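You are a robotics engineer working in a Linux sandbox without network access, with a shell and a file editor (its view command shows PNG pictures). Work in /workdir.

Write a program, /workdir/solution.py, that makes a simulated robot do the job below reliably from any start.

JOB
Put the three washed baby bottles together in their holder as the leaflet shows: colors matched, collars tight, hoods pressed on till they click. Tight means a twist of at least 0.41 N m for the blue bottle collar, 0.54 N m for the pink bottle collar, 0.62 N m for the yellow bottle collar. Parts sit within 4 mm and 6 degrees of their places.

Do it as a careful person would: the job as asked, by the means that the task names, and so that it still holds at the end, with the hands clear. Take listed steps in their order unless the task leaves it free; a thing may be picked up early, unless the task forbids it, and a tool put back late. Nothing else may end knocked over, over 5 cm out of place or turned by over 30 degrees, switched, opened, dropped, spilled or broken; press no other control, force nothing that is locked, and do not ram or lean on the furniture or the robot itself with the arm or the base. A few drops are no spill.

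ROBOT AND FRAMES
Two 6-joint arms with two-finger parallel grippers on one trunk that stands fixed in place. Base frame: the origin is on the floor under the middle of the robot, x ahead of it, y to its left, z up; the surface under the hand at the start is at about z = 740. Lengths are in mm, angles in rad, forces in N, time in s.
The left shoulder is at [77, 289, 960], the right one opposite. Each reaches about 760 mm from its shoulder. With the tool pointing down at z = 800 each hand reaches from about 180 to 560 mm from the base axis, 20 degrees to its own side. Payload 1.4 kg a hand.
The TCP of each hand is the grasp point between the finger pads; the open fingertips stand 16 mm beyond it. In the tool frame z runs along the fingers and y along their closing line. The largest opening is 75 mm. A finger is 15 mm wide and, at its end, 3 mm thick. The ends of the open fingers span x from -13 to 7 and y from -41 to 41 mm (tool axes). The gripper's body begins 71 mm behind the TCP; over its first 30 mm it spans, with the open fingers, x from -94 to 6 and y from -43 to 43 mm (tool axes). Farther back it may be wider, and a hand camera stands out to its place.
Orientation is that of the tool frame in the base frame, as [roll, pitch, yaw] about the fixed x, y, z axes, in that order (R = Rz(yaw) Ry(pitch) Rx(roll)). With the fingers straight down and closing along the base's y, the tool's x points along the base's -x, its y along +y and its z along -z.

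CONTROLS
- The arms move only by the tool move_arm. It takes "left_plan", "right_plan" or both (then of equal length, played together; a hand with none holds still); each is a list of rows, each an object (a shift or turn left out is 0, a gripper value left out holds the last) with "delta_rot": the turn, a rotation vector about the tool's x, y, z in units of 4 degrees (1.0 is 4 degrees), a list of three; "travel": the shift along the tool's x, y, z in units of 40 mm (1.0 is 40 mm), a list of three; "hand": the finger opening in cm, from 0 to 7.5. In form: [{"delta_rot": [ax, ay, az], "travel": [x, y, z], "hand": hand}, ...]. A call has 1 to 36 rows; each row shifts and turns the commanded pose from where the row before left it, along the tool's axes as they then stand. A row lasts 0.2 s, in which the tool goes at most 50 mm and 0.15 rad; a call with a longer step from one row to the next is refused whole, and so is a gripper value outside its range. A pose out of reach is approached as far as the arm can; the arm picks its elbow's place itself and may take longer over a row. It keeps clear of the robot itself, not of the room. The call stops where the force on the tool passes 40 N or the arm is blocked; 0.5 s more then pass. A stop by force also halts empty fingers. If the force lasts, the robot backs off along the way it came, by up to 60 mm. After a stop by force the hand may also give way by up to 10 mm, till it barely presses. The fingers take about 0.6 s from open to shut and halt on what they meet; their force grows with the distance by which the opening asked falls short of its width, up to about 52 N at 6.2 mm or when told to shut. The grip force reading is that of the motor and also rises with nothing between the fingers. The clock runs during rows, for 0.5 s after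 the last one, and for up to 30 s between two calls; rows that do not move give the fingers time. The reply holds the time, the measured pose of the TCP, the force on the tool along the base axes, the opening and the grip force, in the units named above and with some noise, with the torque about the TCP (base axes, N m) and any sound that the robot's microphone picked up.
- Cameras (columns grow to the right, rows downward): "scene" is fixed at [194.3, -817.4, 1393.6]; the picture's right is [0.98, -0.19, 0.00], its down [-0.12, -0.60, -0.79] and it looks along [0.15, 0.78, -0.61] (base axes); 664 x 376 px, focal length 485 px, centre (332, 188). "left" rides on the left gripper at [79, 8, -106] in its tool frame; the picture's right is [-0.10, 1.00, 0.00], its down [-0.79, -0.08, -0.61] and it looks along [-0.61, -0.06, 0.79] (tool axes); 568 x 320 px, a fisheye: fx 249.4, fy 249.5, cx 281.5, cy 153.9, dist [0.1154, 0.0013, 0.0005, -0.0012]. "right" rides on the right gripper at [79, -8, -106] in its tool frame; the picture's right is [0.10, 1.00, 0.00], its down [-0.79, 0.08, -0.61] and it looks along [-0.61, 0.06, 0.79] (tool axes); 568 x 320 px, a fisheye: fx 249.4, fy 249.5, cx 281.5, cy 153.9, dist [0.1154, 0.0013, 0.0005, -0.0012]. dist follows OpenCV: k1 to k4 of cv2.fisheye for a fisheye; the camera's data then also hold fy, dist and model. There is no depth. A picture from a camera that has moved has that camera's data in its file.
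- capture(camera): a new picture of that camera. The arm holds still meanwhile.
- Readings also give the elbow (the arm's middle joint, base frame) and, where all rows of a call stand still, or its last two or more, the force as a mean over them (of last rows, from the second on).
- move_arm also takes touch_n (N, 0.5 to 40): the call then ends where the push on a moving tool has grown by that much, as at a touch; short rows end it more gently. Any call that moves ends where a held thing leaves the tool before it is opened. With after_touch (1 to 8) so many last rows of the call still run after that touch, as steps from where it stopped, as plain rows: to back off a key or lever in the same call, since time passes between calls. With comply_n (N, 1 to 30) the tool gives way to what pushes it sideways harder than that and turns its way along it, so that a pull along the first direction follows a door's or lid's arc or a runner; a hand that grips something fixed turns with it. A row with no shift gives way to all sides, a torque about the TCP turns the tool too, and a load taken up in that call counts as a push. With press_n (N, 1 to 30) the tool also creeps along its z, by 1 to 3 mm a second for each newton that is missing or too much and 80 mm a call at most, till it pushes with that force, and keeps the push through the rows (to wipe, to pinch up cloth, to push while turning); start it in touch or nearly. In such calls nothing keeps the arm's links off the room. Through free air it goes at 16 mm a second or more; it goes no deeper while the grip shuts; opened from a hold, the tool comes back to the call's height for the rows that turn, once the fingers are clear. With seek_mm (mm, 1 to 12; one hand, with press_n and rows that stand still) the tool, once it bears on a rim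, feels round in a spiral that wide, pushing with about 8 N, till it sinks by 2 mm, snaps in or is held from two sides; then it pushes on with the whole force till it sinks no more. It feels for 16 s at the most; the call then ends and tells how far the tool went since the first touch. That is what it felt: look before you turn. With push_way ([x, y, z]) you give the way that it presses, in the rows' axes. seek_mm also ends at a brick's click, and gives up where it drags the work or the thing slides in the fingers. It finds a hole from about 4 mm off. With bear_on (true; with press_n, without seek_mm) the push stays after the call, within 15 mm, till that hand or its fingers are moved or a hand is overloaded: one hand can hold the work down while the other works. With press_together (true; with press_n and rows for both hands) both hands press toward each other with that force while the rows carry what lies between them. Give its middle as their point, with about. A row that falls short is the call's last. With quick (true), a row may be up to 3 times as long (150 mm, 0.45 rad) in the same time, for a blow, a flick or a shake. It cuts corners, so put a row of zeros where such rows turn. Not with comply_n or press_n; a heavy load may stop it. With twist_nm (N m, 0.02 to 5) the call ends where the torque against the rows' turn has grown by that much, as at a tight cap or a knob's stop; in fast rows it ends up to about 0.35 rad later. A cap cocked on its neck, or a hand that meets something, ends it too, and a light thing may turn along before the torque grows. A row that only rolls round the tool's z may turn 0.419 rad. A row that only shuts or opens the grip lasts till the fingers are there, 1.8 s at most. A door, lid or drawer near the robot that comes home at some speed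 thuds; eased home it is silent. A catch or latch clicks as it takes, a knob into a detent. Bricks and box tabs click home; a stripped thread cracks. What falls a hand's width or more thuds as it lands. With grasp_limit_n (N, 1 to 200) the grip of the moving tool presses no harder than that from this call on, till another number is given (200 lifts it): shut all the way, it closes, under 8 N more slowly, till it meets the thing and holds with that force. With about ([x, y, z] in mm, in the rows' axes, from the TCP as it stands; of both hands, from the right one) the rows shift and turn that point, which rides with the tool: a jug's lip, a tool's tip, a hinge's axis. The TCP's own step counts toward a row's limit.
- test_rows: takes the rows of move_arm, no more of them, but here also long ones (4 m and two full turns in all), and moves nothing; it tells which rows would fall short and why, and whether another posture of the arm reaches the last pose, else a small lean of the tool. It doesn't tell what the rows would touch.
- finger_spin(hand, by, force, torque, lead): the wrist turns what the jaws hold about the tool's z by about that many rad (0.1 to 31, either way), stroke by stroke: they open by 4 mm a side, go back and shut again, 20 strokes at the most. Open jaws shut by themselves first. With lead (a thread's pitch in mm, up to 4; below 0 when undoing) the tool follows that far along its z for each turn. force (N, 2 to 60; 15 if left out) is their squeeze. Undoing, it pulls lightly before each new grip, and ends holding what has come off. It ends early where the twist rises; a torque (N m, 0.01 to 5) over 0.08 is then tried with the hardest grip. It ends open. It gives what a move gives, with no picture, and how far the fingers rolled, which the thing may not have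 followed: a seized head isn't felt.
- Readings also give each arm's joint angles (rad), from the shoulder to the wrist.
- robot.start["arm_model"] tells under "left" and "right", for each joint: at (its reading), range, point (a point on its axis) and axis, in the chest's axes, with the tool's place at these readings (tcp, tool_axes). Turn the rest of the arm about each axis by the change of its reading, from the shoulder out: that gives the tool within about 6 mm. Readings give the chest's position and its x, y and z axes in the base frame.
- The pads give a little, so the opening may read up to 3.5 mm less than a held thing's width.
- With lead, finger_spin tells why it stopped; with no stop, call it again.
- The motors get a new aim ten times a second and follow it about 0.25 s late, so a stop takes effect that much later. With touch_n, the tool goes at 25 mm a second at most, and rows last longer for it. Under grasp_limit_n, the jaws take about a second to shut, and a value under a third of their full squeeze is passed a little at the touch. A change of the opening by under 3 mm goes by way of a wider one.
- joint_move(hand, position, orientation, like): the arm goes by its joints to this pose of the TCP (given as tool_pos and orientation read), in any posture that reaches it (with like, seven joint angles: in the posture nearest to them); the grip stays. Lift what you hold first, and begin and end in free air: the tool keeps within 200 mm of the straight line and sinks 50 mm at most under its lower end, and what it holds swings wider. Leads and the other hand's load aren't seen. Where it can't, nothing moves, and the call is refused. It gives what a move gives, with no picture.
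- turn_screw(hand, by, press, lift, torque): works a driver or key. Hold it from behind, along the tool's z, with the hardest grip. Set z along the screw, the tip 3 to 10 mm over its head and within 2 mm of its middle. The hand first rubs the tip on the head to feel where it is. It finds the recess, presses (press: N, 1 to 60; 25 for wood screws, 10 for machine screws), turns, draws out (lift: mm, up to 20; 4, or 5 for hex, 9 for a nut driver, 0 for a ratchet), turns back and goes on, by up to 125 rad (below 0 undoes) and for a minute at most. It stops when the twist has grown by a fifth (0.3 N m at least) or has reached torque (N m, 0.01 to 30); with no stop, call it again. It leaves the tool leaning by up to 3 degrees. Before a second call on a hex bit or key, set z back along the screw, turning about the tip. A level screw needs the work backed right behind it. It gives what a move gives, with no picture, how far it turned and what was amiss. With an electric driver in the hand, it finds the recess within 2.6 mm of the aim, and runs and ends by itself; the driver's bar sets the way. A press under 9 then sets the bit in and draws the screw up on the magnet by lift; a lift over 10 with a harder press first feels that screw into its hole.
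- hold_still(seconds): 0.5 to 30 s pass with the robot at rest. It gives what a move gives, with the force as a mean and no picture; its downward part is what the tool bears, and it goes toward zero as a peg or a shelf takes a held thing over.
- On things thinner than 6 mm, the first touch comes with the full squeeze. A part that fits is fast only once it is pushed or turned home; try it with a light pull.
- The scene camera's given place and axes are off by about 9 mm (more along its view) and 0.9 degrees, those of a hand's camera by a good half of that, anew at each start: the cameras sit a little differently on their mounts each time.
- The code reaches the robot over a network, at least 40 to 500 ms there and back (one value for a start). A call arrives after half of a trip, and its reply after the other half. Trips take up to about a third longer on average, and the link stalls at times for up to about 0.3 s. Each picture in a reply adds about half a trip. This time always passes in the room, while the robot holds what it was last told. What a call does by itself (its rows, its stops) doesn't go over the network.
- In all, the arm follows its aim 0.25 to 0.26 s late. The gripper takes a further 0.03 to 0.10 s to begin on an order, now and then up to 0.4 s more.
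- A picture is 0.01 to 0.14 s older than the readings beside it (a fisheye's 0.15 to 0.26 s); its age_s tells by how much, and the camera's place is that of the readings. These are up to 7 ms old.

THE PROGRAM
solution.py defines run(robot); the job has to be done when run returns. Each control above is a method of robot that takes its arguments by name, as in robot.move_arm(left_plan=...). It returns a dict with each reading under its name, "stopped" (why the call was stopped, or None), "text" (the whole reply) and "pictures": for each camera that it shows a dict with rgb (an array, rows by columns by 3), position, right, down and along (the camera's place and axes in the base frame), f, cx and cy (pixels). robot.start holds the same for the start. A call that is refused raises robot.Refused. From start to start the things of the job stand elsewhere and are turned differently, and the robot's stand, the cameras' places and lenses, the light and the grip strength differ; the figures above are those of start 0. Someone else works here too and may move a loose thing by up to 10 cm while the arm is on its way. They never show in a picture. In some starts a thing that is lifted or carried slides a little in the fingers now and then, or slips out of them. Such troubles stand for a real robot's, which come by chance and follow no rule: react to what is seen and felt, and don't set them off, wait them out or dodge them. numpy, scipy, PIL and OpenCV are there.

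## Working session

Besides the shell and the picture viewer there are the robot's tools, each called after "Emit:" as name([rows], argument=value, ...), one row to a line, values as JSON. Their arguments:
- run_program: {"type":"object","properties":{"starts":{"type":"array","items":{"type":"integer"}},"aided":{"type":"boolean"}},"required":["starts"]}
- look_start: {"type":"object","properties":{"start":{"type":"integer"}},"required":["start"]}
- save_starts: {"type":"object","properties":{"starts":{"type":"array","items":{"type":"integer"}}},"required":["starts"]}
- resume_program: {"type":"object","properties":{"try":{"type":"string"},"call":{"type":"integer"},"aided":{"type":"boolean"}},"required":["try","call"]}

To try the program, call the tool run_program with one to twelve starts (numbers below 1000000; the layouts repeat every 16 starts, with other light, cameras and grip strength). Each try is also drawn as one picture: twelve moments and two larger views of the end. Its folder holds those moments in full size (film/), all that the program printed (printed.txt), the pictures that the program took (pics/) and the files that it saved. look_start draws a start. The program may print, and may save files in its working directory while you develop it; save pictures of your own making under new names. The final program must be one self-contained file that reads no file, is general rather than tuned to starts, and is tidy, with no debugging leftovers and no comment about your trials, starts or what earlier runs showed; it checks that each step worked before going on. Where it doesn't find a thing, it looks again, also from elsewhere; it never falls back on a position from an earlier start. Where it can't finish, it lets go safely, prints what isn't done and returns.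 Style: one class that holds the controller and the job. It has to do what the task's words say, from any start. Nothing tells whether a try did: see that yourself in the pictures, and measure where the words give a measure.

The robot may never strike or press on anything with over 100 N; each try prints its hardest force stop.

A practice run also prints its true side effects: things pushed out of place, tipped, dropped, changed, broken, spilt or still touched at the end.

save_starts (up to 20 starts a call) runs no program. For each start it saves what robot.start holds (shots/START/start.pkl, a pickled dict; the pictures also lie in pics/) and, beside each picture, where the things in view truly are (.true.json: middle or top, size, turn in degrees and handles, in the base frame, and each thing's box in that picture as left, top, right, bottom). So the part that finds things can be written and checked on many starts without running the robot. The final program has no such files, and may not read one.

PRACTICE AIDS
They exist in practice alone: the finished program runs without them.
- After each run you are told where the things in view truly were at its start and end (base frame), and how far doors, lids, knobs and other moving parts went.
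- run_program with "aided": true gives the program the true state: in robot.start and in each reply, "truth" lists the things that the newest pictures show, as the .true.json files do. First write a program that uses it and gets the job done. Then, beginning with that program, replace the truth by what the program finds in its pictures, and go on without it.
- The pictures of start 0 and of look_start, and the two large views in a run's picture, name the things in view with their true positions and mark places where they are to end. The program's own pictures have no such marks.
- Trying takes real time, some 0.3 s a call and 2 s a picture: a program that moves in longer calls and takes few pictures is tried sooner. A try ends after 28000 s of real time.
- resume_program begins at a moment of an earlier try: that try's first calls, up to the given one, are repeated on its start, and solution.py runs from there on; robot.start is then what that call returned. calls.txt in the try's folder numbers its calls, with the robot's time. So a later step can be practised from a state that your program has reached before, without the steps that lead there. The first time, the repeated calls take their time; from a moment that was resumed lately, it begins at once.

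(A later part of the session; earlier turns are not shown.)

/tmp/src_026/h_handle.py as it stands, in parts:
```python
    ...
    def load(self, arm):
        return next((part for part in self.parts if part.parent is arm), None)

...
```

```bash
cd /workdir; cat src/i_job.py; cat tools/traced.py; cat solution.py
```

```text
    # ---------------------------------------------------------------- mishaps

    def lose(self, part):
        """Notes that a part, with what is in it or screwed on it, has to be searched for."""
        screwed = self.handle_of(part) is not part
        for rider in self.riders(part)[1:]:
            if rider.kind != "vent" and not (screwed and rider.kind != "hood"):
                self.lose(rider)
        self.put(part, None, self.pose(part), np.ones(6))
        part.seated = False
        self.lost.append(self.riders(part))
        self.parts = [each for each in self.parts if each not in self.lost[-1]]
        self.wanted[part.kind, part.colour] += 1

    def get_clear(self):
        """After a mishap each hand keeps what it carries, lets go of all else, and rises."""
        for arm in self.arms.values():
            load = self.load(arm)
            if load and not self.holds(arm):
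                self.lose(load)
            if not arm.parked:
                if not self.load(arm):
                    self.let_go(arm)
                balls = self.balls(arm, self.read(arm, "gripper_width"))
                goal = self.lifted(raised(self.tool(arm), 15), balls, self.obstacles())
                self.move(arm, self.within_reach(arm, goal), step=12)
        self.shaken = False

    def look_from(self, arm, poses):
        """Pictures from these poses of the hand, each moved as far as need be to be safe and within reach."""
        self.park(self.arms[OTHER[arm.name]])
        views = []
        for pose in poses:
            for _ in range(2):
                pose = self.within_reach(arm, self.lifted(pose, self.balls(arm, 75), self.obstacles()))
            if self.leeway(arm, pose) > 0:
                self.travel(arm, pose, 75)
                views.append(self.look(arm))
        return views

    def look_around(self, point):
        """Pictures of the neighbourhood of a point from three sides."""
        arm = min((arm for arm in self.arms.values() if not self.load(arm)),
                  key=lambda arm: norm(arm.points[0] - point))
        poses = []
        for swing in (-0.9, 0, 0.9):
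            tries = [hand_pose(point, self.bearing(arm, point) + swing, tilt) @ frame(np.eye(3), [45, 0, -170])
                     for tilt in (0.3, 0.45, 0.6, 0.75, 0.9)]
            poses.append(next((pose for pose in tries if self.leeway(arm, pose) > 0.05), tries[-1]))
        return self.look_from(arm, poses)

    def look_everywhere(self):
        """Pictures of the whole work place, from other poses than those of the first survey."""
        return [view for arm in self.arms.values() if not self.load(arm) for view in self.look_from(arm, [
            self.survey_pose(arm, x - 30, y + 35, z + 15, 0.8 * heading - 0.2, tilt, 0)
            for x, y, z, heading, tilt, _ in SURVEY])]

    def review(self, views, point):
        """Checks the things round a point against the pictures; what is not there any more is lost."""
        marks = [self.on(cup, "bottle") or cup for cup in self.cups.values()]
        if np.mean([self.confirm(views, mark) for mark in marks]) < 0.5:
            self.holder.seated = False
        for part in self.near(point, 170):
            if part not in self.parts or part.kind == "cup" or self.carrier(part) or self.covered(part):
                continue
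            if self.holder in self.chain_of(part) and not self.holder.seated:
                continue
            if not self.confirm(views, part):
                for each in self.riders(self.rack)[1:] if part.parent is self.rack else [part]:
                    self.lose(each)
            elif part.parent and part.parent is part.place:
                part.seated = self.sits_right(part) and (part.seated or part.kind != "hood")

    def covered(self, part):
        order = list(HEIGHTS)
        return part.kind != "bottle" and any(self.on(part.parent, kind) for kind in order[order.index(part.kind) + 1:]
                                             if part.parent)

    def find_again(self):
        """Searches for what is lost or in doubt: where it was, and failing that everywhere."""
        suspect = self.doubt or (self.lost[0][0] if self.lost else self.holder)
        if suspect and self.ground is not None:
            point = self.pose(suspect)[:3, 3]
            point[2] = TABLE + (80 if self.holder in self.chain_of(suspect) else 30)
            views = self.look_around(point)
            self.review(views, point)
            self.doubt, count = None, self.wanted.total()
            self.identify(views, point[:2] + [[-230], [230]])
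            if self.all_found() or self.wanted.total() < count:
                return
        views = self.look_everywhere()
        if self.ground is not None:
            for part in [each for each in self.parts if each.parent is None]:
                if not self.confirm(views, part):
                    self.lose(part)
        self.identify(views, least=0.5)
        if not self.all_found():
            raise Unfinished("not found: " + (", ".join(" ".join(each[::-1]) for each in self.wanted) or "the holder"))

    def all_found(self):
        return not self.wanted and self.holder and self.holder.seated

    # ---------------------------------------------------------------- the job

    def find_parts(self):
        views = self.survey()
        self.calibrate(views)
        self.balance(views)
        self.identify(views)
        if not self.all_found():
            self.find_again()
        self.note_surroundings()

    def on(self, parent, kind):
        return next((part for part in self.parts if parent and part.parent is parent and part.kind == kind), None)

    def place_for(self, kind, colour):
        cup = self.cups.get(colour)
        return cup if kind == "bottle" else self.on(cup, "bottle")

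    def loose(self, kind):
        return [part for part in self.parts if part.kind == kind and part.parent in (None, self.rack)]

    def left_to_do(self):
        """Kind and colour of each place that is not yet filled as it should be, in the leaflet's order."""
        fitted = {(kind, colour): self.on(self.place_for(kind, colour), kind) for kind in HEIGHTS for colour in COLOURS}
        return [key for key, part in fitted.items() if not (part and part.seated and (part.tight or key[0] != "collar"))]

    def clear_behind_holder(self):
        """Fetches forward a part that the bottles would put out of the hands' reach."""
        loose, place = [part for part in self.parts if part.parent is None], self.cups["pink"]
        for part in (each for each in loose if each.kind != "bottle" and not each.place):
            sources = self.ways_from(part)
            later = max(self.ways_from(part, self.obstacles_to_come(loose + list(self.cups.values()))).values())[0]
            if later < min(0.45, max(sources.values())[0] - 0.2):
                return self.fetch(part, place, self.free_spot(part, sources, self.ways_to(part, place)))
        self.cleared = True

    def fetch_next(self, kind, colours):
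        """Picks up the part of this kind that is easiest to bring to one of these bottles."""
        options = []
        for part in self.loose(kind):
            sources = self.ways_from(part)
            for place in (self.place_for(kind, colour) for colour in colours if part.colour in (colour, "green", "amber")):
                options.append((self.route(sources, self.ways_to(part, place)), part, place))
        if not options:
            raise Unfinished(f"there is no {kind} left")
        route, part, place = max(options, key=lambda option: option[0].merit)
        if route.ease < 0.15 and kind == "vent":
            spare = [(self.route(self.ways_from(vent), self.ways_to(vent, place)), vent)
                     for vent in self.parts if vent.kind == kind and vent.seated and not self.covered(vent)]
            route, part = max(spare + [(route, part)], key=lambda option: option[0].merit)
        elif route.ease < 0.15:
            detour = self.free_spot(part, self.ways_from(part), self.ways_to(part, place))
            route = detour if detour.ease > route.ease + 0.1 else route
        self.fetch(part, place, route)

    def go_on_with(self, kind, colours):
        """The next move toward having this kind of part fitted on the bottles of these colours."""
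        begun = next(filter(None, (self.on(self.place_for(kind, colour), kind) for colour in colours)), None)
        if not begun:
            self.fetch_next(kind, colours)
        elif begun.seated:
            self.tighten(begun)
        else:
            self.fetch(begun, begun.parent, self.route(self.ways_from(begun), self.ways_to(begun, begun.parent)))

    def check_all(self):
        point = self.pose(self.holder)[:3, 3]
        self.review(self.look_around(point + 110 * EZ), point)
        self.checked = self.all_found() and not self.left_to_do()

    def next_step(self):
        carrying, due = [arm for arm in self.arms.values() if self.load(arm)], self.left_to_do()
        if self.shaken:
            self.get_clear()
        elif self.doubt and self.carrier(self.doubt):
            self.disturb(self.doubt, 5)
            self.doubt = None
        elif self.doubt or not self.all_found():
            self.find_again()
        elif carrying:
            self.park(self.arms[OTHER[carrying[0].name]])
            self.deliver(carrying[0])
        elif not self.cleared:
            self.clear_behind_holder()
        elif due:
            self.go_on_with(due[0][0], [colour for kind, colour in due if kind == due[0][0]])
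        else:
            self.check_all()

    def work(self):
        mishaps = 0
        for _ in range(150):
            try:
                self.next_step()
            except Mishap as mishap:
                print(f"Trying again: {mishap}.")
                self.shaken, mishaps = True, mishaps + 1
            if self.checked or mishaps > 15:
                break

    def stand_down(self):
        """Puts down what the hands still hold and takes them clear."""
        for _ in range(3):
            try:
                if self.shaken:
                    self.get_clear()
                for arm in sorted(self.arms.values(), key=lambda arm: bool(self.load(arm))):
                    if self.load(arm):
                        self.set_down(arm, self.load(arm), self.ways_to(self.load(arm), self.load(arm).place))
                    self.park(arm)
                return
            except (Mishap, Unfinished, self.robot.Refused):
                self.shaken = True

    def run(self):
        try:
            self.find_parts()
            self.work()
        except (Mishap, Unfinished, self.robot.Refused) as trouble:
            print(f"Stopped: {trouble}.")
        self.stand_down()
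        due = ", ".join(f"{kind} of the {colour} bottle" for kind, colour in self.left_to_do())
        print(f"Not done: {due}." if due else "All three bottles are put together.")
from dev import *
from main import *
import main
class Traced(BottleAssembler):
    events=None; base_call=0; depth=0; quiet=False
    def n(s): return s.base_call+len(s.robot.log)
    def note(s,tag,**k):
        if s.events is None: s.events=[]
        s.events.append(dict(k,tag=tag,call=s.n(),t=s.reading['time_s']))
    def snap(s): return dict(parts=[(p.kind,p.colour,s.pose(p),getattr(p.parent,'kind',getattr(p.parent,'name',None))) for p in s.parts],tools={h:s.tool(a) for h,a in s.arms.items()})
    def sight(s,view,part):
        m=super().sight(view,part); view.__dict__.setdefault('seen',{})[id(part)]=m; return m
    def look(s,arm):
        v=super().look(arm); s.last=v; v.call=s.n(); v.pic=sum(e[0]=='capture' for e in s.robot.log)-1; return v
    def inspect(s,arm,needed,others=()):
        n=s.n()
        try: return super().inspect(arm,needed,others)
        finally:
          if s.n()>n:
            v=s.last; s.note('inspect',who=sys._getframe(2 if sys._getframe(1).f_code.co_name=='check' else 1).f_code.co_name,hand=arm.name,needed=[s.parts.index(q) for q in needed],seen={i:v.seen[id(p)] for i,p in enumerate(s.parts) if id(p) in getattr(v,'seen',{})},truth=s.robot.truth,pic=v.pic,camera=s.camera(v),openings=v.openings,**s.snap())
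    def move_hands(s,goals,**k):
        r=super().move_hands(goals,**k)
        s.note('move',who=[f.name for f in traceback.extract_stack() if f.filename.endswith('main.py') and f.name!='move'][-1],push=k.get('push'),
               **{h:dict(miss=(s.tool(s.arms[h])-g[-1])[:3,3],lead=s.lead(s.arms[h]),q=s.arms[h].q,play=s.arms[h].play,load=s.load(s.arms[h]) and (s.load(s.arms[h]).kind,s.load(s.arms[h]).colour,s.pose(s.load(s.arms[h])),h)) for h,g in goals.items()},truth=s.reading.get('truth'))
        return r
    def checkpoint(s):
        if s.quiet or s.n()==getattr(s,'saved',0): return
        s.saved=s.n()
        r,e,l=s.robot,s.events,s.__dict__.pop('last',None); n=s.n(); s.robot=s.events=None
        try: pickle.dump(s,open(f'state{n}.pkl','wb'))
        finally: s.robot,s.events=r,e
        s.dump()
    def dump(s): s.robot.save(); pickle.dump(s.events,open('events.pkl','wb'))
def _wrap(name,save):
    def f(s,*a,**k):
        if save: s.checkpoint()
        d=' '.join(f'{x.colour} {x.kind}' if hasattr(x,'kind') else x.name if hasattr(x,'mount') else '%s %.2f take %.2f give %.2f ease %.2f'%(x.hand,x.tilt,x.take,x.give,x.ease) if hasattr(x,'give') else '%.2f'%x if isinstance(x,float) else x if isinstance(x,str) else '' for x in a)
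        s.note('call',name=name,what=d); r=getattr(BottleAssembler,name)(s,*a,**k)
        s.note('done',name=name,result=r if isinstance(r,(float,str,bool)) else None); return r
    setattr(Traced,name,f)
for name in('fetch','fit_on','set_down','run_down','tighten','twist','press_home','close_on','find_again','get_clear','check_all','lose','next_step','set_upright','look_everywhere'):
    if hasattr(BottleAssembler,name): _wrap(name,name=='next_step')
def finish(a):
    try: a.work()
    except (Mishap,Unfinished) as e: main.print('Stopped: %s'%e)
    a.stand_down(); main.print(str(a.left_to_do()))
Traced.finish=finish
def go(robot,resume=None,entry='run'):
    R=Rec(robot); t=time.time()
    if resume:
        a=pickle.load(open(resume,'rb')); a.robot=R; a.base_call=int(resume.split('state')[-1][:-4])
    else: a=Traced(R)
    main.print=lambda t:(a.note('say',text=t),print(a.n(),t))
    try: getattr(a,entry)()
    except Exception as e: a.note('crash',text=traceback.format_exc()); print('CRASH',repr(e),[(f.name,f.lineno) for f in traceback.extract_tb(e.__traceback__) if 'main' in f.filename][-3:]); a.checkpoint()
    finally: a.dump(); print('calls',a.n(),'real %.0f cpu %.0f'%(time.time()-t,time.process_time()))
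import sys; sys.path.insert(0,'/workdir/tools')
from traced import *
def run(robot):
    R=Rec(robot); a=Traced(R); out=[]
    for hand in ('right',):
      arm=a.arms[hand]
      def rows(*poses):
        P=arm.aim; r=[]
        for T in poses:
            r.append({'travel':(((T-P)[:3,3]@P[:3,:3])/40).tolist(),'delta_rot':(np.degrees(rotvec(P[:3,:3].T@T[:3,:3]))/4).tolist()}); P=T
        return r
      for x,y,tilt,sw in product((190,220,250,290),(-350,-200,-50,50,150,250),(.35,.65),(-1.2,0,1.2)):
        p=np.array([x,y,755.]); T=hand_pose(p,a.bearing(arm,p)+sw,tilt)
        if a.leeway(arm,T)<0.02: continue
        r=R.test_rows(right_plan=rows(hand_pose([350,(y-200)/2,950],0.3*(y>0),.3),raised(T,100),T)); out.append((x,y,tilt,sw,a.joints(arm,T),r['text'],{k:v for k,v in r.items() if k not in('truth','text')}))
    pickle.dump(out,open('map.pkl','wb')); print(out[0][5:]); 
    T=hand_pose([520,-150,880],.3,.5); a.move(arm,T); P=a.read_pose('right'); t=a.reading['time_s']
    r=R.joint_move(hand='right',position=a.reading['right_tool_pos'],orientation=a.reading['right_orientation'],like=a.reading['right_joint angles']); a.take_reading(r)
    print('joint_move',r['time_s']-t,(a.read_pose('right')-P)[:3,3],r['right_contact_force'],r['text'][-300:])
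    arm.aim=P
    for i in range(6):
        a.send({'right':[shifted(arm.aim,[(-1)**i*-30,(-1)**i*30,(-1)**i*30])]*4}); print((arm.aim-a.read_pose('right'))[:3,3],(a.joints(arm,arm.aim)-arm.q)*1000)
    R.save()
```

```bash
cd /workdir; export PYTHONWARNINGS=ignore; python - <<'E'
import pickle,numpy as np
o=pickle.load(open('runs/027_start16/map.pkl','rb'))
print(len(o)); 
for x,y,t,sw,q,text,r in o:
    bad=[v for k,v in r.items() if 'short' in k]
    if bad: print(x,y,t,sw,np.round(q,2),str(bad)[:230])
print(o[0][5])
E
cat tools/dev.py; cat tools/fake.py; cat tools/show.py
```

```text
121
190 -350 0.35 -1.2 [-0.26 -0.03  2.94  0.14  1.91  1.29] ["row 2, 3 (row 2: the arm would meet the robot's body; short by 19.0 mm and 0.157 rad; no clear posture reaches the last pose from here)"]
190 -350 0.35 1.2 [-0.48 -0.03  2.94  0.14  1.23 -1.29] ["row 2, 3 (row 2: the arm would meet the robot's body; short by 11.0 mm and 0.052 rad; no clear posture reaches the last pose from here)"]
190 -350 0.65 -1.2 [0.12 0.1  2.91 0.22 2.22 1.72] ["row 2, 3 (row 2: the arm would meet the robot's body; short by 18.0 mm and 0.157 rad; no clear posture reaches the last pose from here)"]
190 -350 0.65 1.2 [-0.85  0.1   2.91  0.22  0.93 -1.72] ["row 2, 3 (row 2: the arm would meet the robot's body; short by 11.0 mm and 0.052 rad; no clear posture reaches the last pose from here)"]
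190 -200 0.35 -1.2 [0.75 0.06 2.84 0.14 1.91 1.28] ["row 2, 3 (row 2: the arm would meet the robot's body; short by 3.0 mm and 0.0 rad; no clear posture reaches the last pose from here)"]
190 -200 0.35 0 [ 0.66 -0.02  2.96 -0.15  1.57  0.  ] ["row 2, 3 (row 2: the arm would meet the robot's body; short by 57.0 mm and 0.209 rad; no clear posture reaches the last pose from here)"]
190 -200 0.35 1.2 [ 0.56  0.06  2.84  0.14  1.23 -1.28] ["row 2, 3 (row 2: the arm would meet the robot's body; short by 18.0 mm and 0.175 rad; no clear posture reaches the last pose from here)"]
190 -200 0.65 -1.2 [1.07 0.15 2.84 0.18 2.22 1.62] ["row 2, 3 (row 2: the arm would meet the robot's body; short by 7.0 mm and 0.017 rad; no clear posture reaches the last pose from here)"]
190 -200 0.65 1.2 [ 0.24  0.15  2.84  0.18  0.92 -1.62] ["row 2, 3 (row 2: the arm would meet the robot's body; short by 18.0 mm and 0.175 rad; no clear posture reaches the last pose from here)"]
190 -50 0.35 -1.2 [1.14 0.39 2.37 0.27 1.9  1.23] ['row 2, 3 (row 2: the arm would meet the other arm; short by 88.0 mm and 0.052 rad; no clear posture reaches the last pose from here; it does with the tool turned by [0.052, 0.524, 0.0] rad about the base axes)']
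190 -50 0.35 0 [ 1.09  0.33  2.49 -0.03  1.57  0.  ] ['row 2, 3 (row 2: the arm would meet the other arm; short by 59.0 mm and 0.332 rad; no clear posture reaches the last pose from here)']
190 -50 0.35 1.2 [ 1.04  0.39  2.37  0.27  1.24 -1.23] ['row 2, 3 (row 2: the arm would meet the other arm; short by 66.0 mm and 0.75 rad; no clear posture reaches the last pose from here)']
190 -50 0.65 -1.2 [1.32 0.41 2.42 0.21 2.21 1.4 ] ['row 2, 3 (row 2: the arm would meet the other arm; short by 81.0 mm and 0.14 rad; no clear posture reaches the last pose from here)']
190 -50 0.65 0 [ 1.09  0.29  2.79 -0.58  1.57  0.  ] ["row 2, 3 (row 2: the arm would meet the robot's body; short by 15.0 mm and 0.087 rad; no clear posture reaches the last pose from here)"]
190 -50 0.65 1.2 [ 0.86  0.41  2.42  0.21  0.93 -1.4 ] ["row 2, 3 (row 2: the arm would meet the robot's body; short by 21.0 mm and 0.244 rad; no clear posture reaches the last pose from here; it does with the tool turned by [0.087, 0.471, 0.227] rad about the base axes)"]
190 50 0.35 -1.2 [1.25 0.63 1.94 0.46 1.9  1.22] ['row 2, 3 (row 2: the arm would meet the other arm; short by 223.0 mm and 0.279 rad; no clear posture reaches the last pose from here)']
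190 50 0.35 0 [ 1.22  0.57  2.07  0.15  1.57 -0.  ] ['row 2, 3 (row 2: the arm would meet the other arm; short by 223.0 mm and 0.925 rad; no clear posture reaches the last pose from here)']
190 50 0.35 1.2 [ 1.18  0.63  1.94  0.46  1.24 -1.22] ['row 2, 3 (row 2: the arm would meet the other arm; short by 223.0 mm and 2.112 rad; no clear posture reaches the last pose from here)']
190 50 0.65 -1.2 [1.39 0.63 2.02 0.35 2.21 1.32] ['row 2, 3 (row 2: the arm would meet the other arm; short by 223.0 mm and 0.454 rad; no clear posture reaches the last pose from here)']
190 50 0.65 0 [ 1.22  0.48  2.4  -0.39  1.57 -0.  ] ['row 2, 3 (row 2: the arm would meet the other arm; short by 223.0 mm and 0.995 rad; no clear posture reaches the last pose from here)']
190 50 0.65 1.2 [ 1.04  0.63  2.02  0.35  0.94 -1.32] ['row 2, 3 (row 2: the arm would meet the other arm; short by 223.0 mm and 2.129 rad; no clear posture reaches the last pose from here)']
190 150 0.35 -1.2 [1.32 0.93 1.37 0.72 1.9  1.21] ['row 1, 2, 3 (row 1: the arm would meet the other arm; short by 57.0 mm and 0.192 rad; no clear posture reaches the last pose from here)']
190 150 0.35 0 [ 1.29  0.84  1.55  0.39  1.57 -0.  ] ['row 1, 2, 3 (row 1: the arm would meet the other arm; short by 57.0 mm and 0.192 rad; no clear posture reaches the last pose from here)']
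190 150 0.35 1.2 [ 1.26  0.93  1.37  0.72  1.24 -1.21] ['row 1, 2, 3 (row 1: the arm would meet the other arm; short by 57.0 mm and 0.192 rad; no clear posture reaches the last pose from here)']
190 150 0.65 -1.2 [1.43 0.89 1.5  0.57 2.2  1.28] ['row 1, 2, 3 (row 1: the arm would meet the other arm; short by 57.0 mm and 0.192 rad; no clear posture reaches the last pose from here)']
190 150 0.65 0 [ 1.29  0.7   1.95 -0.16  1.57 -0.  ] ['row 1, 2, 3 (row 1: the arm would meet the other arm; short by 57.0 mm and 0.192 rad; no clear posture reaches the last pose from here)']
190 150 0.65 1.2 [ 1.15  0.89  1.5   0.57  0.94 -1.28] ['row 1, 2, 3 (row 1: the arm would meet the other arm; short by 57.0 mm and 0.192 rad; no clear posture reaches the last pose from here)']
190 250 0.35 0 [1.34 1.3  0.65 0.84 1.57 0.  ] ['row 1, 2, 3 (row 1: the arm would meet the other arm; short by 105.0 mm and 0.244 rad; no clear posture reaches the last pose from here)']
190 250 0.65 -1.2 [1.45 1.38 0.52 1.05 2.2  1.25] ['row 1, 2, 3 (row 1: the arm would meet the other arm; short by 105.0 mm and 0.244 rad; no clear posture reaches the last pose from here)']
190 250 0.65 0 [1.34 0.99 1.38 0.13 1.57 0.  ] ['row 1, 2, 3 (row 1: the arm would meet the other arm; short by 105.0 mm and 0.244 rad; no clear posture reaches the last pose from here)']
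190 250 0.65 1.2 [ 1.23  1.38  0.52  1.05  0.95 -1.25] ['row 1, 2, 3 (row 1: the arm would meet the other arm; short by 105.0 mm and 0.244 rad; no clear posture reaches the last pose from here)']
220 -350 0.35 -1.2 [-0.21  0.07  2.83  0.14  1.91  1.27] ["row 3 (row 3: the arm would meet the robot's body; short by 70.0 mm and 0.0 rad; no clear posture reaches the last pose from here; it does with the tool turned by [-0.017, 0.244, -0.087] rad about the base axes)"]
220 -350 0.35 0 [-0.3  -0.    2.95 -0.15  1.57 -0.  ] ["row 2, 3 (row 2: the arm would meet the robot's body; short by 57.0 mm and 0.087 rad; no clear posture reaches the last pose from here; it does with the tool turned by [0.157, 0.506, 0.0] rad about the base axes)"]
220 -350 0.35 1.2 [-0.39  0.07  2.83  0.14  1.24 -1.27] ["row 3 (row 3: the arm would meet the robot's body; short by 69.0 mm and 0.0 rad; no clear posture reaches the last pose from here; it does with the tool turned by [-0.035, 0.244, 0.07] rad about the base axes)"]
220 -350 0.65 -1.2 [0.1  0.16 2.83 0.18 2.22 1.61] ["row 3 (row 3: the arm would meet the robot's body; short by 78.0 mm and 0.0 rad; no clear posture reaches the last pose from here; it does with the tool turned by [-0.017, 0.209, -0.157] rad about the base axes)"]
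220 -350 0.65 1.2 [-0.71  0.16  2.83  0.18  0.92 -1.61] ["row 3 (row 3: the arm would meet the robot's body; short by 83.0 mm and 0.0 rad; no clear posture reaches the last pose from here; it does with the tool turned by [-0.105, 0.454, 0.227] rad about the base axes)"]
220 -200 0.35 -1.2 [0.64 0.14 2.75 0.15 1.91 1.26] ["row 3 (row 3: the arm would meet the robot's body; short by 51.0 mm and 0.0 rad; no clear posture reaches the last pose from here; it does with the tool turned by [-0.052, 0.506, -0.122] rad about the base axes)"]
220 -200 0.35 0 [ 0.56  0.07  2.86 -0.14  1.57  0.  ] ["row 2, 3 (row 2: the arm would meet the robot's body; short by 26.0 mm and 0.087 rad; no clear posture reaches the last pose from here; it does with the tool turned by [-0.279, 0.436, 0.0] rad about the base axes)"]
220 -200 0.35 1.2 [ 0.48  0.14  2.75  0.15  1.24 -1.26] ["row 3 (row 3: the arm would meet the robot's body; short by 64.0 mm and 0.0 rad; no clear posture reaches the last pose from here; it does with the tool turned by [-0.087, 0.489, 0.175] rad about the base axes)"]
220 -200 0.65 -1.2 [0.91 0.2  2.76 0.16 2.22 1.55] ["row 3 (row 3: the arm would meet the robot's body; short by 78.0 mm and 0.0 rad; no clear posture reaches the last pose from here)"]
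220 -200 0.65 1.2 [ 0.2   0.2   2.76  0.16  0.92 -1.55] ["row 3 (row 3: the arm would meet the robot's body; short by 58.0 mm and 0.0 rad; no clear posture reaches the last pose from here; it does with the tool turned by [-0.035, 0.209, 0.157] rad about the base axes)"]
220 -50 0.35 -1.2 [1.05 0.43 2.3  0.3  1.9  1.23] ['row 2, 3 (row 2: the arm would meet the other arm; short by 79.0 mm and 0.087 rad; no clear posture reaches the last pose from here; it does with the tool turned by [0.105, 0.506, 0.0] rad about the base axes)']
220 -50 0.35 0 [ 1.    0.37  2.42 -0.    1.57  0.  ] ['row 2, 3 (row 2: the arm would meet the other arm; short by 56.0 mm and 0.314 rad; no clear posture reaches the last pose from here; it does with the tool turned by [-0.07, 0.244, 0.07] rad about the base axes)']
220 -50 0.35 1.2 [ 0.95  0.43  2.3   0.3   1.24 -1.23] ['row 2, 3 (row 2: the arm would meet the other arm; short by 58.0 mm and 0.733 rad; no clear posture reaches the last pose from here; it does with the tool turned by [0.087, 0.506, 0.122] rad about the base axes)']
220 -50 0.65 -1.2 [1.22 0.44 2.36 0.23 2.21 1.38] ['row 2, 3 (row 2: the arm would meet the other arm; short by 76.0 mm and 0.175 rad; no clear posture reaches the last pose from here)']
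220 -50 0.65 0 [ 1.    0.32  2.73 -0.55  1.57  0.  ] ["row 3 (row 3: the arm would meet the robot's body; short by 83.0 mm and 0.0 rad; no clear posture reaches the last pose from here; it does with the tool turned by [-0.157, 0.454, 0.227] rad about the base axes)"]
220 -50 0.65 1.2 [ 0.78  0.44  2.36  0.23  0.93 -1.38] ["row 3 (row 3: the arm would meet the robot's body; short by 45.0 mm and 0.0 rad; no clear posture reaches the last pose from here; it does with the tool turned by [-0.122, 0.175, 0.157] rad about the base axes)"]
220 50 0.35 -1.2 [1.18 0.66 1.88 0.48 1.9  1.22] ['row 2, 3 (row 2: the arm would meet the other arm; short by 203.0 mm and 0.367 rad; no clear posture reaches the last pose from here)']
220 50 0.35 0 [1.14 0.6  2.02 0.17 1.57 0.  ] ['row 2, 3 (row 2: the arm would meet the other arm; short by 203.0 mm and 0.855 rad; no clear posture reaches the last pose from here)']
220 50 0.35 1.2 [ 1.1   0.66  1.88  0.48  1.24 -1.22] ['row 2, 3 (row 2: the arm would meet the other arm; short by 203.0 mm and 2.042 rad; no clear posture reaches the last pose from here)']
220 50 0.65 -1.2 [1.31 0.65 1.96 0.37 2.21 1.32] ['row 2, 3 (row 2: the arm would meet the other arm; short by 203.0 mm and 0.506 rad; no clear posture reaches the last pose from here)']
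220 50 0.65 0 [ 1.14  0.51  2.35 -0.36  1.57  0.  ] ['row 2, 3 (row 2: the arm would meet the other arm; short by 203.0 mm and 0.925 rad; no clear posture reaches the last pose from here; it does with the tool turned by [0.175, 0.384, 0.314] rad about the base axes)']
220 50 0.65 1.2 [ 0.97  0.65  1.96  0.37  0.94 -1.32] ['row 2, 3 (row 2: the arm would meet the other arm; short by 203.0 mm and 2.077 rad; no clear posture reaches the last pose from here; it does with the tool turned by [0.384, 0.367, 0.0] rad about the base axes)']
220 150 0.35 -1.2 [1.26 0.96 1.3  0.75 1.9  1.21] ['row 1, 2, 3 (row 1: the arm would meet the other arm; short by 57.0 mm and 0.192 rad; no clear posture reaches the last pose from here)']
220 150 0.35 0 [ 1.23  0.87  1.49  0.42  1.57 -0.  ] ['row 1, 2, 3 (row 1: the arm would meet the other arm; short by 57.0 mm and 0.192 rad; no clear posture reaches the last pose from here)']
220 150 0.35 1.2 [ 1.2   0.96  1.3   0.75  1.24 -1.21] ['row 1, 2, 3 (row 1: the arm would meet the other arm; short by 57.0 mm and 0.192 rad; no clear posture reaches the last pose from here)']
220 150 0.65 -1.2 [1.36 0.92 1.44 0.6  2.2  1.28] ['row 1, 2, 3 (row 1: the arm would meet the other arm; short by 57.0 mm and 0.192 rad; no clear posture reaches the last pose from here)']
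220 150 0.65 0 [ 1.23  0.73  1.91 -0.14  1.57  0.  ] ['row 1, 2, 3 (row 1: the arm would meet the other arm; short by 57.0 mm and 0.192 rad; no clear posture reaches the last pose from here)']
220 150 0.65 1.2 [ 1.1   0.92  1.44  0.6   0.94 -1.28] ['row 1, 2, 3 (row 1: the arm would meet the other arm; short by 57.0 mm and 0.192 rad; no clear posture reaches the last pose from here)']
220 250 0.35 0 [ 1.29  1.39  0.47  0.93  1.57 -0.  ] ['row 1, 2, 3 (row 1: the arm would meet the other arm; short by 105.0 mm and 0.244 rad; no clear posture reaches the last pose from here)']
220 250 0.65 0 [1.29 1.01 1.32 0.15 1.57 0.  ] ['row 1, 2, 3 (row 1: the arm would meet the other arm; short by 105.0 mm and 0.244 rad; no clear posture reaches the last pose from here)']
250 -350 0.35 0 [-0.26  0.1   2.83 -0.14  1.57 -0.  ] ["row 2, 3 (row 2: the arm would meet the robot's body; short by 17.0 mm and 0.035 rad; no clear posture reaches the last pose from here; it does with the tool turned by [-0.244, 0.454, -0.122] rad about the base axes)"]
250 -200 0.35 -1.2 [0.55 0.21 2.65 0.18 1.9  1.25] ["row 3 (row 3: the arm would meet the robot's body; short by 38.0 mm and 0.0 rad; no clear posture reaches the last pose from here; it does with the tool turned by [-0.017, 0.262, -0.07] rad about the base axes)"]
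250 -200 0.35 0 [ 0.48  0.15  2.76 -0.12  1.57 -0.  ] ["row 3 (row 3: the arm would meet the robot's body; short by 37.0 mm and 0.0 rad; no clear posture reaches the last pose from here; it does with the tool turned by [-0.244, 0.471, 0.0] rad about the base axes)"]
250 -200 0.65 -1.2 [0.79 0.26 2.67 0.16 2.22 1.49] ["row 3 (row 3: the arm would meet the robot's body; short by 77.0 mm and 0.0 rad; no clear posture reaches the last pose from here; it does with the tool turned by [-0.314, 0.279, -0.314] rad about the base axes)"]
250 -50 0.35 -1.2 [0.97 0.47 2.22 0.33 1.9  1.23] ['row 2, 3 (row 2: the arm would meet the other arm; short by 68.0 mm and 0.122 rad; no clear posture reaches the last pose from here; it does with the tool turned by [0.14, 0.506, 0.0] rad about the base axes)']
250 -50 0.35 0 [ 0.92  0.42  2.35  0.03  1.57 -0.  ] ['row 2, 3 (row 2: the arm would meet the other arm; short by 49.0 mm and 0.279 rad; no clear posture reaches the last pose from here; it does with the tool turned by [-0.035, 0.244, 0.07] rad about the base axes)']
250 -50 0.35 1.2 [ 0.87  0.47  2.22  0.33  1.24 -1.23] ['row 2, 3 (row 2: the arm would meet the other arm; short by 49.0 mm and 0.663 rad; no clear posture reaches the last pose from here; it does with the tool turned by [0.07, 0.244, 0.07] rad about the base axes)']
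250 -50 0.65 -1.2 [1.13 0.48 2.29 0.25 2.21 1.37] ['row 2, 3 (row 2: the arm would meet the other arm; short by 71.0 mm and 0.192 rad; no clear posture reaches the last pose from here; it does with the tool turned by [-0.192, -0.14, -0.105] rad about the base axes)']
< truncated lines 71-83 >
... 3 (row 1: the arm would meet the other arm; short by 57.0 mm and 0.192 rad; no clear posture reaches the last pose from here)']
250 250 0.65 0 [1.24 1.05 1.25 0.19 1.57 0.  ] ['row 1, 2, 3 (row 1: the arm would meet the other arm; short by 105.0 mm and 0.244 rad; no clear posture reaches the last pose from here; it does with the tool turned by [0.244, -0.087, 0.0] rad about the base axes)']
290 -350 0.35 0 [-0.21  0.21  2.68 -0.1   1.57  0.  ] ["row 3 (row 3: the arm would meet the robot's body; short by 31.0 mm and 0.0 rad; no clear posture reaches the last pose from here; it does with the tool turned by [-0.122, 0.209, -0.07] rad about the base axes)"]
290 -350 0.65 0 [-0.21  0.19  2.97 -0.67  1.57  0.  ] ["row 3 (row 3: the arm would meet the robot's body; short by 78.0 mm and 0.0 rad; no clear posture reaches the last pose from here; it does with the tool turned by [-0.209, 0.419, -0.227] rad about the base axes)"]
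290 -200 0.35 0 [ 0.41  0.25  2.62 -0.08  1.57  0.  ] ["row 3 (row 3: the arm would meet the robot's body; short by 25.0 mm and 0.0 rad; no clear posture reaches the last pose from here; it does with the tool turned by [-0.227, 0.105, -0.07] rad about the base axes)"]
290 -200 0.65 0 [ 0.41  0.22  2.91 -0.64  1.57  0.  ] ["row 3 (row 3: the arm would meet the robot's body; short by 75.0 mm and 0.0 rad; no clear posture reaches the last pose from here; it does with the tool turned by [0.07, 0.227, 0.105] rad about the base axes)"]
290 -50 0.35 -1.2 [0.87 0.54 2.1  0.38 1.9  1.22] ['row 2, 3 (row 2: the arm would meet the other arm; short by 57.0 mm and 0.157 rad; no clear posture reaches the last pose from here; it does with the tool turned by [0.087, 0.244, 0.0] rad about the base axes)']
290 -50 0.35 0 [ 0.83  0.48  2.23  0.08  1.57 -0.  ] ['row 2, 3 (row 2: the arm would meet the other arm; short by 40.0 mm and 0.244 rad; another posture of the arm reaches the last pose)']
290 -50 0.35 1.2 [ 0.78  0.54  2.1   0.38  1.24 -1.22] ['row 2, 3 (row 2: the arm would meet the other arm; short by 37.0 mm and 0.559 rad; another posture of the arm reaches the last pose)']
290 -50 0.65 -1.2 [1.02 0.54 2.18 0.29 2.21 1.35] ['row 2, 3 (row 2: the arm would meet the other arm; short by 62.0 mm and 0.227 rad; no clear posture reaches the last pose from here; it does with the tool turned by [-0.087, -0.244, 0.0] rad about the base axes)']
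290 50 0.35 -1.2 [1.02 0.76 1.69 0.57 1.9  1.22] ['row 2, 3 (row 2: the arm would meet the other arm; short by 168.0 mm and 0.506 rad; no clear posture reaches the last pose from here)']
290 50 0.35 0 [ 0.99  0.69  1.84  0.26  1.57 -0.  ] ['row 2, 3 (row 2: the arm would meet the other arm; short by 168.0 mm and 0.698 rad; no clear posture reaches the last pose from here; it does with the tool turned by [-0.262, -0.419, -0.175] rad about the base axes)']
290 50 0.35 1.2 [ 0.95  0.76  1.69  0.57  1.24 -1.22] ['row 2, 3 (row 2: the arm would meet the other arm; short by 168.0 mm and 1.885 rad; no clear posture reaches the last pose from here; it does with the tool turned by [0.419, 0.297, 0.0] rad about the base axes)']
290 50 0.65 -1.2 [1.14 0.74 1.79 0.44 2.2  1.3 ] ['row 2, 3 (row 2: the arm would meet the other arm; short by 168.0 mm and 0.611 rad; no clear posture reaches the last pose from here)']
290 50 0.65 0 [ 0.99  0.58  2.2  -0.29  1.57  0.  ] ['row 2, 3 (row 2: the arm would meet the other arm; short by 168.0 mm and 0.785 rad; no clear posture reaches the last pose from here; it does with the tool turned by [-0.122, -0.175, -0.157] rad about the base axes)']
290 50 0.65 1.2 [ 0.84  0.74  1.79  0.44  0.94 -1.3 ] ['row 2, 3 (row 2: the arm would meet the other arm; short by 167.0 mm and 1.902 rad; no clear posture reaches the last pose from here; it does with the tool turned by [0.122, -0.175, -0.157] rad about the base axes)']
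290 150 0.35 -1.2 [1.13 1.08 1.07 0.87 1.9  1.21] ['row 1, 2, 3 (row 1: the arm would meet the other arm; short by 57.0 mm and 0.192 rad; no clear posture reaches the last pose from here)']
290 150 0.35 0 [1.1  0.97 1.3  0.52 1.57 0.  ] ['row 1, 2, 3 (row 1: the arm would meet the other arm; short by 57.0 mm and 0.192 rad; no clear posture reaches the last pose from here; it does with the tool turned by [0.175, -0.471, -0.122] rad about the base axes)']
290 150 0.35 1.2 [ 1.07  1.08  1.07  0.87  1.24 -1.21] ['row 1, 2, 3 (row 1: the arm would meet the other arm; short by 57.0 mm and 0.192 rad; no clear posture reaches the last pose from here)']
290 150 0.65 -1.2 [1.22 1.02 1.24 0.69 2.2  1.27] ['row 1, 2, 3 (row 1: the arm would meet the other arm; short by 57.0 mm and 0.192 rad; no clear posture reaches the last pose from here)']
290 150 0.65 0 [ 1.1   0.8   1.76 -0.06  1.57 -0.  ] ['row 1, 2, 3 (row 1: the arm would meet the other arm; short by 57.0 mm and 0.192 rad; no clear posture reaches the last pose from here; it does with the tool turned by [-0.087, -0.192, -0.157] rad about the base axes)']
290 150 0.65 1.2 [ 0.97  1.02  1.24  0.69  0.94 -1.27] ['row 1, 2, 3 (row 1: the arm would meet the other arm; short by 57.0 mm and 0.192 rad; no clear posture reaches the last pose from here)']
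290 250 0.65 0 [1.17 1.11 1.13 0.25 1.57 0.  ] ['row 1, 2, 3 (row 1: the arm would meet the other arm; short by 105.0 mm and 0.244 rad; no clear posture reaches the last pose from here; it does with the tool turned by [0.122, -0.209, -0.105] rad about the base axes)']
right hand would fall short: row 2, 3 (row 2: the arm would meet the robot's body; short by 19.0 mm and 0.157 rad; no clear posture reaches the last pose from here)
"""dev harness: recording / replaying robots, traced controller"""
import os; os.environ.setdefault('OMP_NUM_THREADS','1'); os.environ.setdefault('OPENBLAS_NUM_THREADS','1')
import sys; sys.path[:0]=['/workdir/tools','/workdir/src']
import pickle, time, glob, numpy as np, cv2, traceback
cv2.setNumThreads(1)
np.set_printoptions(precision=2,suppress=True,linewidth=190)
class Rec:
    def __init__(s,robot): s.r=robot; s.start=robot.start; s.Refused=robot.Refused; s.log=[]; s.truth=robot.start.get('truth')
    def __getattr__(s,n):
        def f(**k):
            t=time.time(); r=getattr(s.r,n)(**k); c=dict(r)
            if n=='capture': c['pictures']={h:{a:b for a,b in p.items() if a!='rgb'} for h,p in r['pictures'].items()}
            s.log.append((n,k,c,time.time()-t))
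            if n=='capture': s.truth=r.get('truth')
            return r
        return f
    def save(s,f='rec.pkl'): pickle.dump((s.start,s.log),open(f,'wb'))
def picture_files(d): return sorted((f for f in glob.glob(d+'/pics/*.png') if '/000_' not in f),key=lambda f:int(os.path.basename(f).split('_')[0]))
class Replay:
    class Refused(Exception): pass
    class End(BaseException): pass
    def __init__(s,d,i=0): s.start,s.all=pickle.load(open(d+'/rec.pkl','rb')); s.log=s.all[:i]; s.truth=s.start.get('truth'); s.files=picture_files(d)
    def __getattr__(s,n):
        def f(**k):
            while len(s.log)<len(s.all) and s.all[len(s.log)][0]=='hold_still'!=n: s.log.append(s.all[len(s.log)])
            if len(s.log)>=len(s.all): raise s.End('log ended')
            e=s.all[len(s.log)]
            if e[0]!=n: raise s.End('call %d: %s, recorded %s'%(len(s.log),n,e[0]))
            r=e[2]
            if n=='capture':
                s.truth=r.get('truth'); rgb=cv2.imread(s.files[sum(x[0]==n for x in s.log)])[...,::-1]
                r=dict(r,pictures={h:dict(p,rgb=rgb) for h,p in r['pictures'].items()})
            s.log.append(e); return r
        return f
"""a perfect kinematic robot without pictures: runs the job's logic and checks the paths against the obstacle model"""
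from traced import *
class Fake:
    class Refused(Exception): pass
    def __init__(s,a): s.a=a; s.log=[]; s.truth=None; s.r=dict(a.reading); s.cmd={h:a.arms[h].aim.copy() for h in HANDS}; s.rows=0; s.worst={}
    def move_arm(s,**k):
        a=s.a; who=[f.name for f in traceback.extract_stack() if f.filename.endswith('main.py')]; s.rows+=max(len(v) for v in k.values())+2.5
        for h in HANDS:
            arm=a.arms[h]
            for row in k.get(h+'_plan',[]):
                if 'hand' in row:
                    kind=[f.f_locals.get('part').kind for f,_ in traceback.walk_stack(None) if f.f_code.co_name=='close_on']
                    s.r[h+'_gripper_width']=row['hand']*10 or GRASPS[kind[0]][3]
                s.cmd[h]=s.cmd[h]@frame(rot(np.radians(np.array(row.get('delta_rot',[0,0,0]))*4)),np.array(row.get('travel',[0,0,0]))*40)
                q=a.joints(arm,s.cmd[h])-arm.bias-arm.strain; q0=a.joints(arm,s.pose(h)); q=q0+np.sign(q-q0)*np.maximum(abs(q-q0)-FRICTION_LAG,0)
                P=a.chain(arm,q)[0]; s.r[h+'_tool_pos']=P[:3,3]; s.r[h+'_orientation']=Rotation.from_matrix(P[:3,:3]).as_euler('xyz')
                if 'travel' in who:
                    T=a.true_tool(a.posture(arm,q))[0]; g=np.maximum(*a.gaps(T,a.balls(arm,s.r[h+'_gripper_width']),a.obstacles())).min()
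                    key=who[who.index('travel')-1]; s.worst[key]=min(s.worst.get(key,(99,))[0],g),
                    s.worst['lee']=min(s.worst.get('lee',(9,))[0],a.leeway(arm,T)),
        if 'twist' in who: s.r['left_moment']=s.r['right_moment']=[0,0,0]; s.k=getattr(s,'k',0)+1; up=[h for h in HANDS if len(a.riders(a.arms[h]))>1][0]; s.r[up+'_moment']=[0,0,[1,2,3,1,0][(s.k-1)%5]]
        s.r['text']='heard: snap'; s.r['stopped']=None; s.log.append(('move_arm',)); return dict(s.r)
    def pose(s,h): return frame(Rotation.from_euler('xyz',s.r[h+'_orientation']).as_matrix(),s.r[h+'_tool_pos'])
class Blind(Traced):
    quiet=True
    def seating(s,p,q):
        v=super().seating(p,q); return v-3*EZ
    def inspect(s,arm,needed,others=()):
        s.robot.log.append(('capture',))
        if sys._getframe(1).f_code.co_name=='run_down': s.mean[needed[0].unknowns[2]]-=.9
    def review(s,views,point): pass
    def look(s,arm): s.robot.log.append(('capture',))
for s in map(int,sys.argv[1:]):
    a=pickle.load(open(f'/tmp/world{s}.pkl','rb')); a.__class__=Blind
    a.robot=Fake(a); t=time.process_time()
    try: a.work(); a.stand_down()
    except Exception as e: print(s,repr(e),[(f.name,f.lineno) for f in traceback.extract_tb(e.__traceback__)][-3:])
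    C=lambda n:[e['what'] for e in a.events if e.get('name')==n and e['tag']=='call']
    print(s,a.left_to_do(),'calls',len(a.robot.log),'sim s %.0f'%(a.robot.rows*.2),'cpu %.0f'%(time.process_time()-t),{k:round(float(v[0]),2) for k,v in a.robot.worst.items()},C('set_down'),'hard',[w for w in C('fetch') if float(w.split()[-1])<.35],len(C('fit_on')))
"""show.py RUN [first last] : trace with errors against the truth;  show.py RUN -p call,call,... : overlays"""
from dev import *
from main import *
from montage import montage
def kind_of(t): k=[k for k in('collar','hood','baby','stand','vent','nipple','holder') if k in t['name']]; return {'baby':'bottle'}.get(k[0],k[0]) if k else None
def true_foot(part,truth,off=0):
    k,c,P,_=part; C=[]
    for t in truth or []:
        if k=='cup' and kind_of(t)=='holder':
            a=np.radians(t['yaw']); C+=[(np.array([*t['centre'][:2],t['foot_top_z'][0]])+j*88*np.array([np.cos(a),np.sin(a),0]),t['tilt']) for j in(-1,0,1)]
        elif kind_of(t)==k and (c not in COLOURS or c in t['name']): C.append((np.array([*t['centre'][:2],t['foot_top_z'][0]]),t['tilt']))
    if not C: return None,None
    p,tilt=min(C,key=lambda p:norm(p[0]-P[:3,3]-off))
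    return (p,tilt) if norm(p-P[:3,3]-off)<45 or c in COLOURS and k!='cup' else (None,None)
def mid(part): return np.array([*apply(part[2],EZ*PROFILES[part[0]][np.argmax([p[1] for p in PROFILES[part[0]]])][1]/2)[:2],part[2][2,3]])
def gauge(E):
    for e in E:
        if e['tag']=='inspect' and e['truth']:
            D=[(t-mid(p)) for p in e['parts'] for t in [true_foot(p,e['truth'])[0]] if t is not None and p[3] not in HANDS]
            if len(D)>2: return np.median(D,0)*[1,1,0]
    return np.zeros(3)
def run_dir(r): return glob.glob('/workdir/runs/%s*'%r.replace('_','_start'))[0] if '/' not in r else r
def overlay(d,e,a,crop=None):
    st,L=pickle.load(open(d+'/rec.pkl','rb')); p=[x for x in L if x[0]=='capture'][e['pic']][2]['pictures'][e['hand']]
    im=cv2.imread(picture_files(d)[e['pic']]); v=SimpleNamespace(focal=np.array([p['f'],p['fy']]),centre=np.array([p['cx'],p['cy']]),bend=np.r_[p['dist'][::-1],1])
    g=min(2.5,110/im[:200].mean()); im=cv2.resize(np.uint8(np.clip(im*max(g,1),0,255)),None,fx=2,fy=2,interpolation=cv2.INTER_CUBIC); C=e['camera']
    for i,(k,c,P,_) in enumerate(e['parts']):
        if i in e['seen'] or i in e['needed']:
            pts=apply(P,a.outline(a.shapes[k],apply(inv(P),C[:3,3]),3.)[0])
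            for u in (a.project(v,C,pts)+.5)*2-.5: cv2.circle(im,(int(u[0]*8),int(u[1]*8)),7,(0,0,255) if i in e['needed'] else (0,255,0),-1,cv2.LINE_AA,3)
    im=im[::-1,::-1]
    return im[:,248:888].copy() if crop else im.copy()
if __name__=='__main__':
    d=run_dir(sys.argv[1]); E=pickle.load(open(d+'/events.pkl','rb')); off=gauge(E)
    if len(sys.argv)>2 and sys.argv[2] in('-p','-w'):
        a=BottleAssembler.__new__(BottleAssembler); a.shapes={k:a.make_shape(k) for k in PROFILES}; C=list(map(int,sys.argv[3].split(',')))
        S=[e for c in C for e in E if e['tag']=='inspect' and e['call']==c]; wide=sys.argv[2]=='-w'
        montage([overlay(d,e,a,not wide) for e in S],'/workdir/view/a.png',min(len(S),2 if wide else 3),.7 if wide else .8,['%d %s'%(e['call'],e['who']) for e in S]); sys.exit()
    lo,hi=(int(sys.argv[2]),int(sys.argv[3])) if len(sys.argv)>3 else (0,1e9); st,L=pickle.load(open(d+'/rec.pkl','rb'))
    f=lambda v:'(%s)'%' '.join('%.1f'%x for x in v)
    for e in E:
        if not lo<=e['call']<=hi: continue
        if e['tag']=='call' and e['name'] not in('next_step','close_on','twist'): print(e['call'],e['name'],e['what'])
        if e['tag']=='done' and e['name']=='twist': print('%.2f'%e['result'],end=' ')
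        if e['tag'] in('crash','say'): print(e['call'],e['text'].strip().split('\n')[-1])
        if e['tag']=='inspect':
            s='  %d %s %s'%(e['call'],e['who'],e['hand'][0].upper()); T=[]
            for i in e['needed']:
                p=e['parts'][i]; t,tilt=true_foot(p,e['truth'],off); m=e['seen'].get(i); T.append(t)
                s+=' | %s %s z%.1f t%.1f'%(p[0],'--' if m is None else '%.2f'%m,p[2][2,3],np.degrees(np.arccos(p[2][2,2])))+(' err%s t%d'%(f(mid(p)+off-t),tilt) if t is not None else '')
            if len(T)==2:
                s+=' || est'+f(mid(e['parts'][e['needed'][0]])-e['parts'][e['needed'][1]][2][:3,3])+(' true'+f(T[0]-T[1]) if all(t is not None for t in T) else '')
            print(s,'o:',' '.join('%s%.1f'%(e['parts'][i][0][:2],m) for i,m in e['seen'].items() if i not in e['needed'] and m is not None))
```

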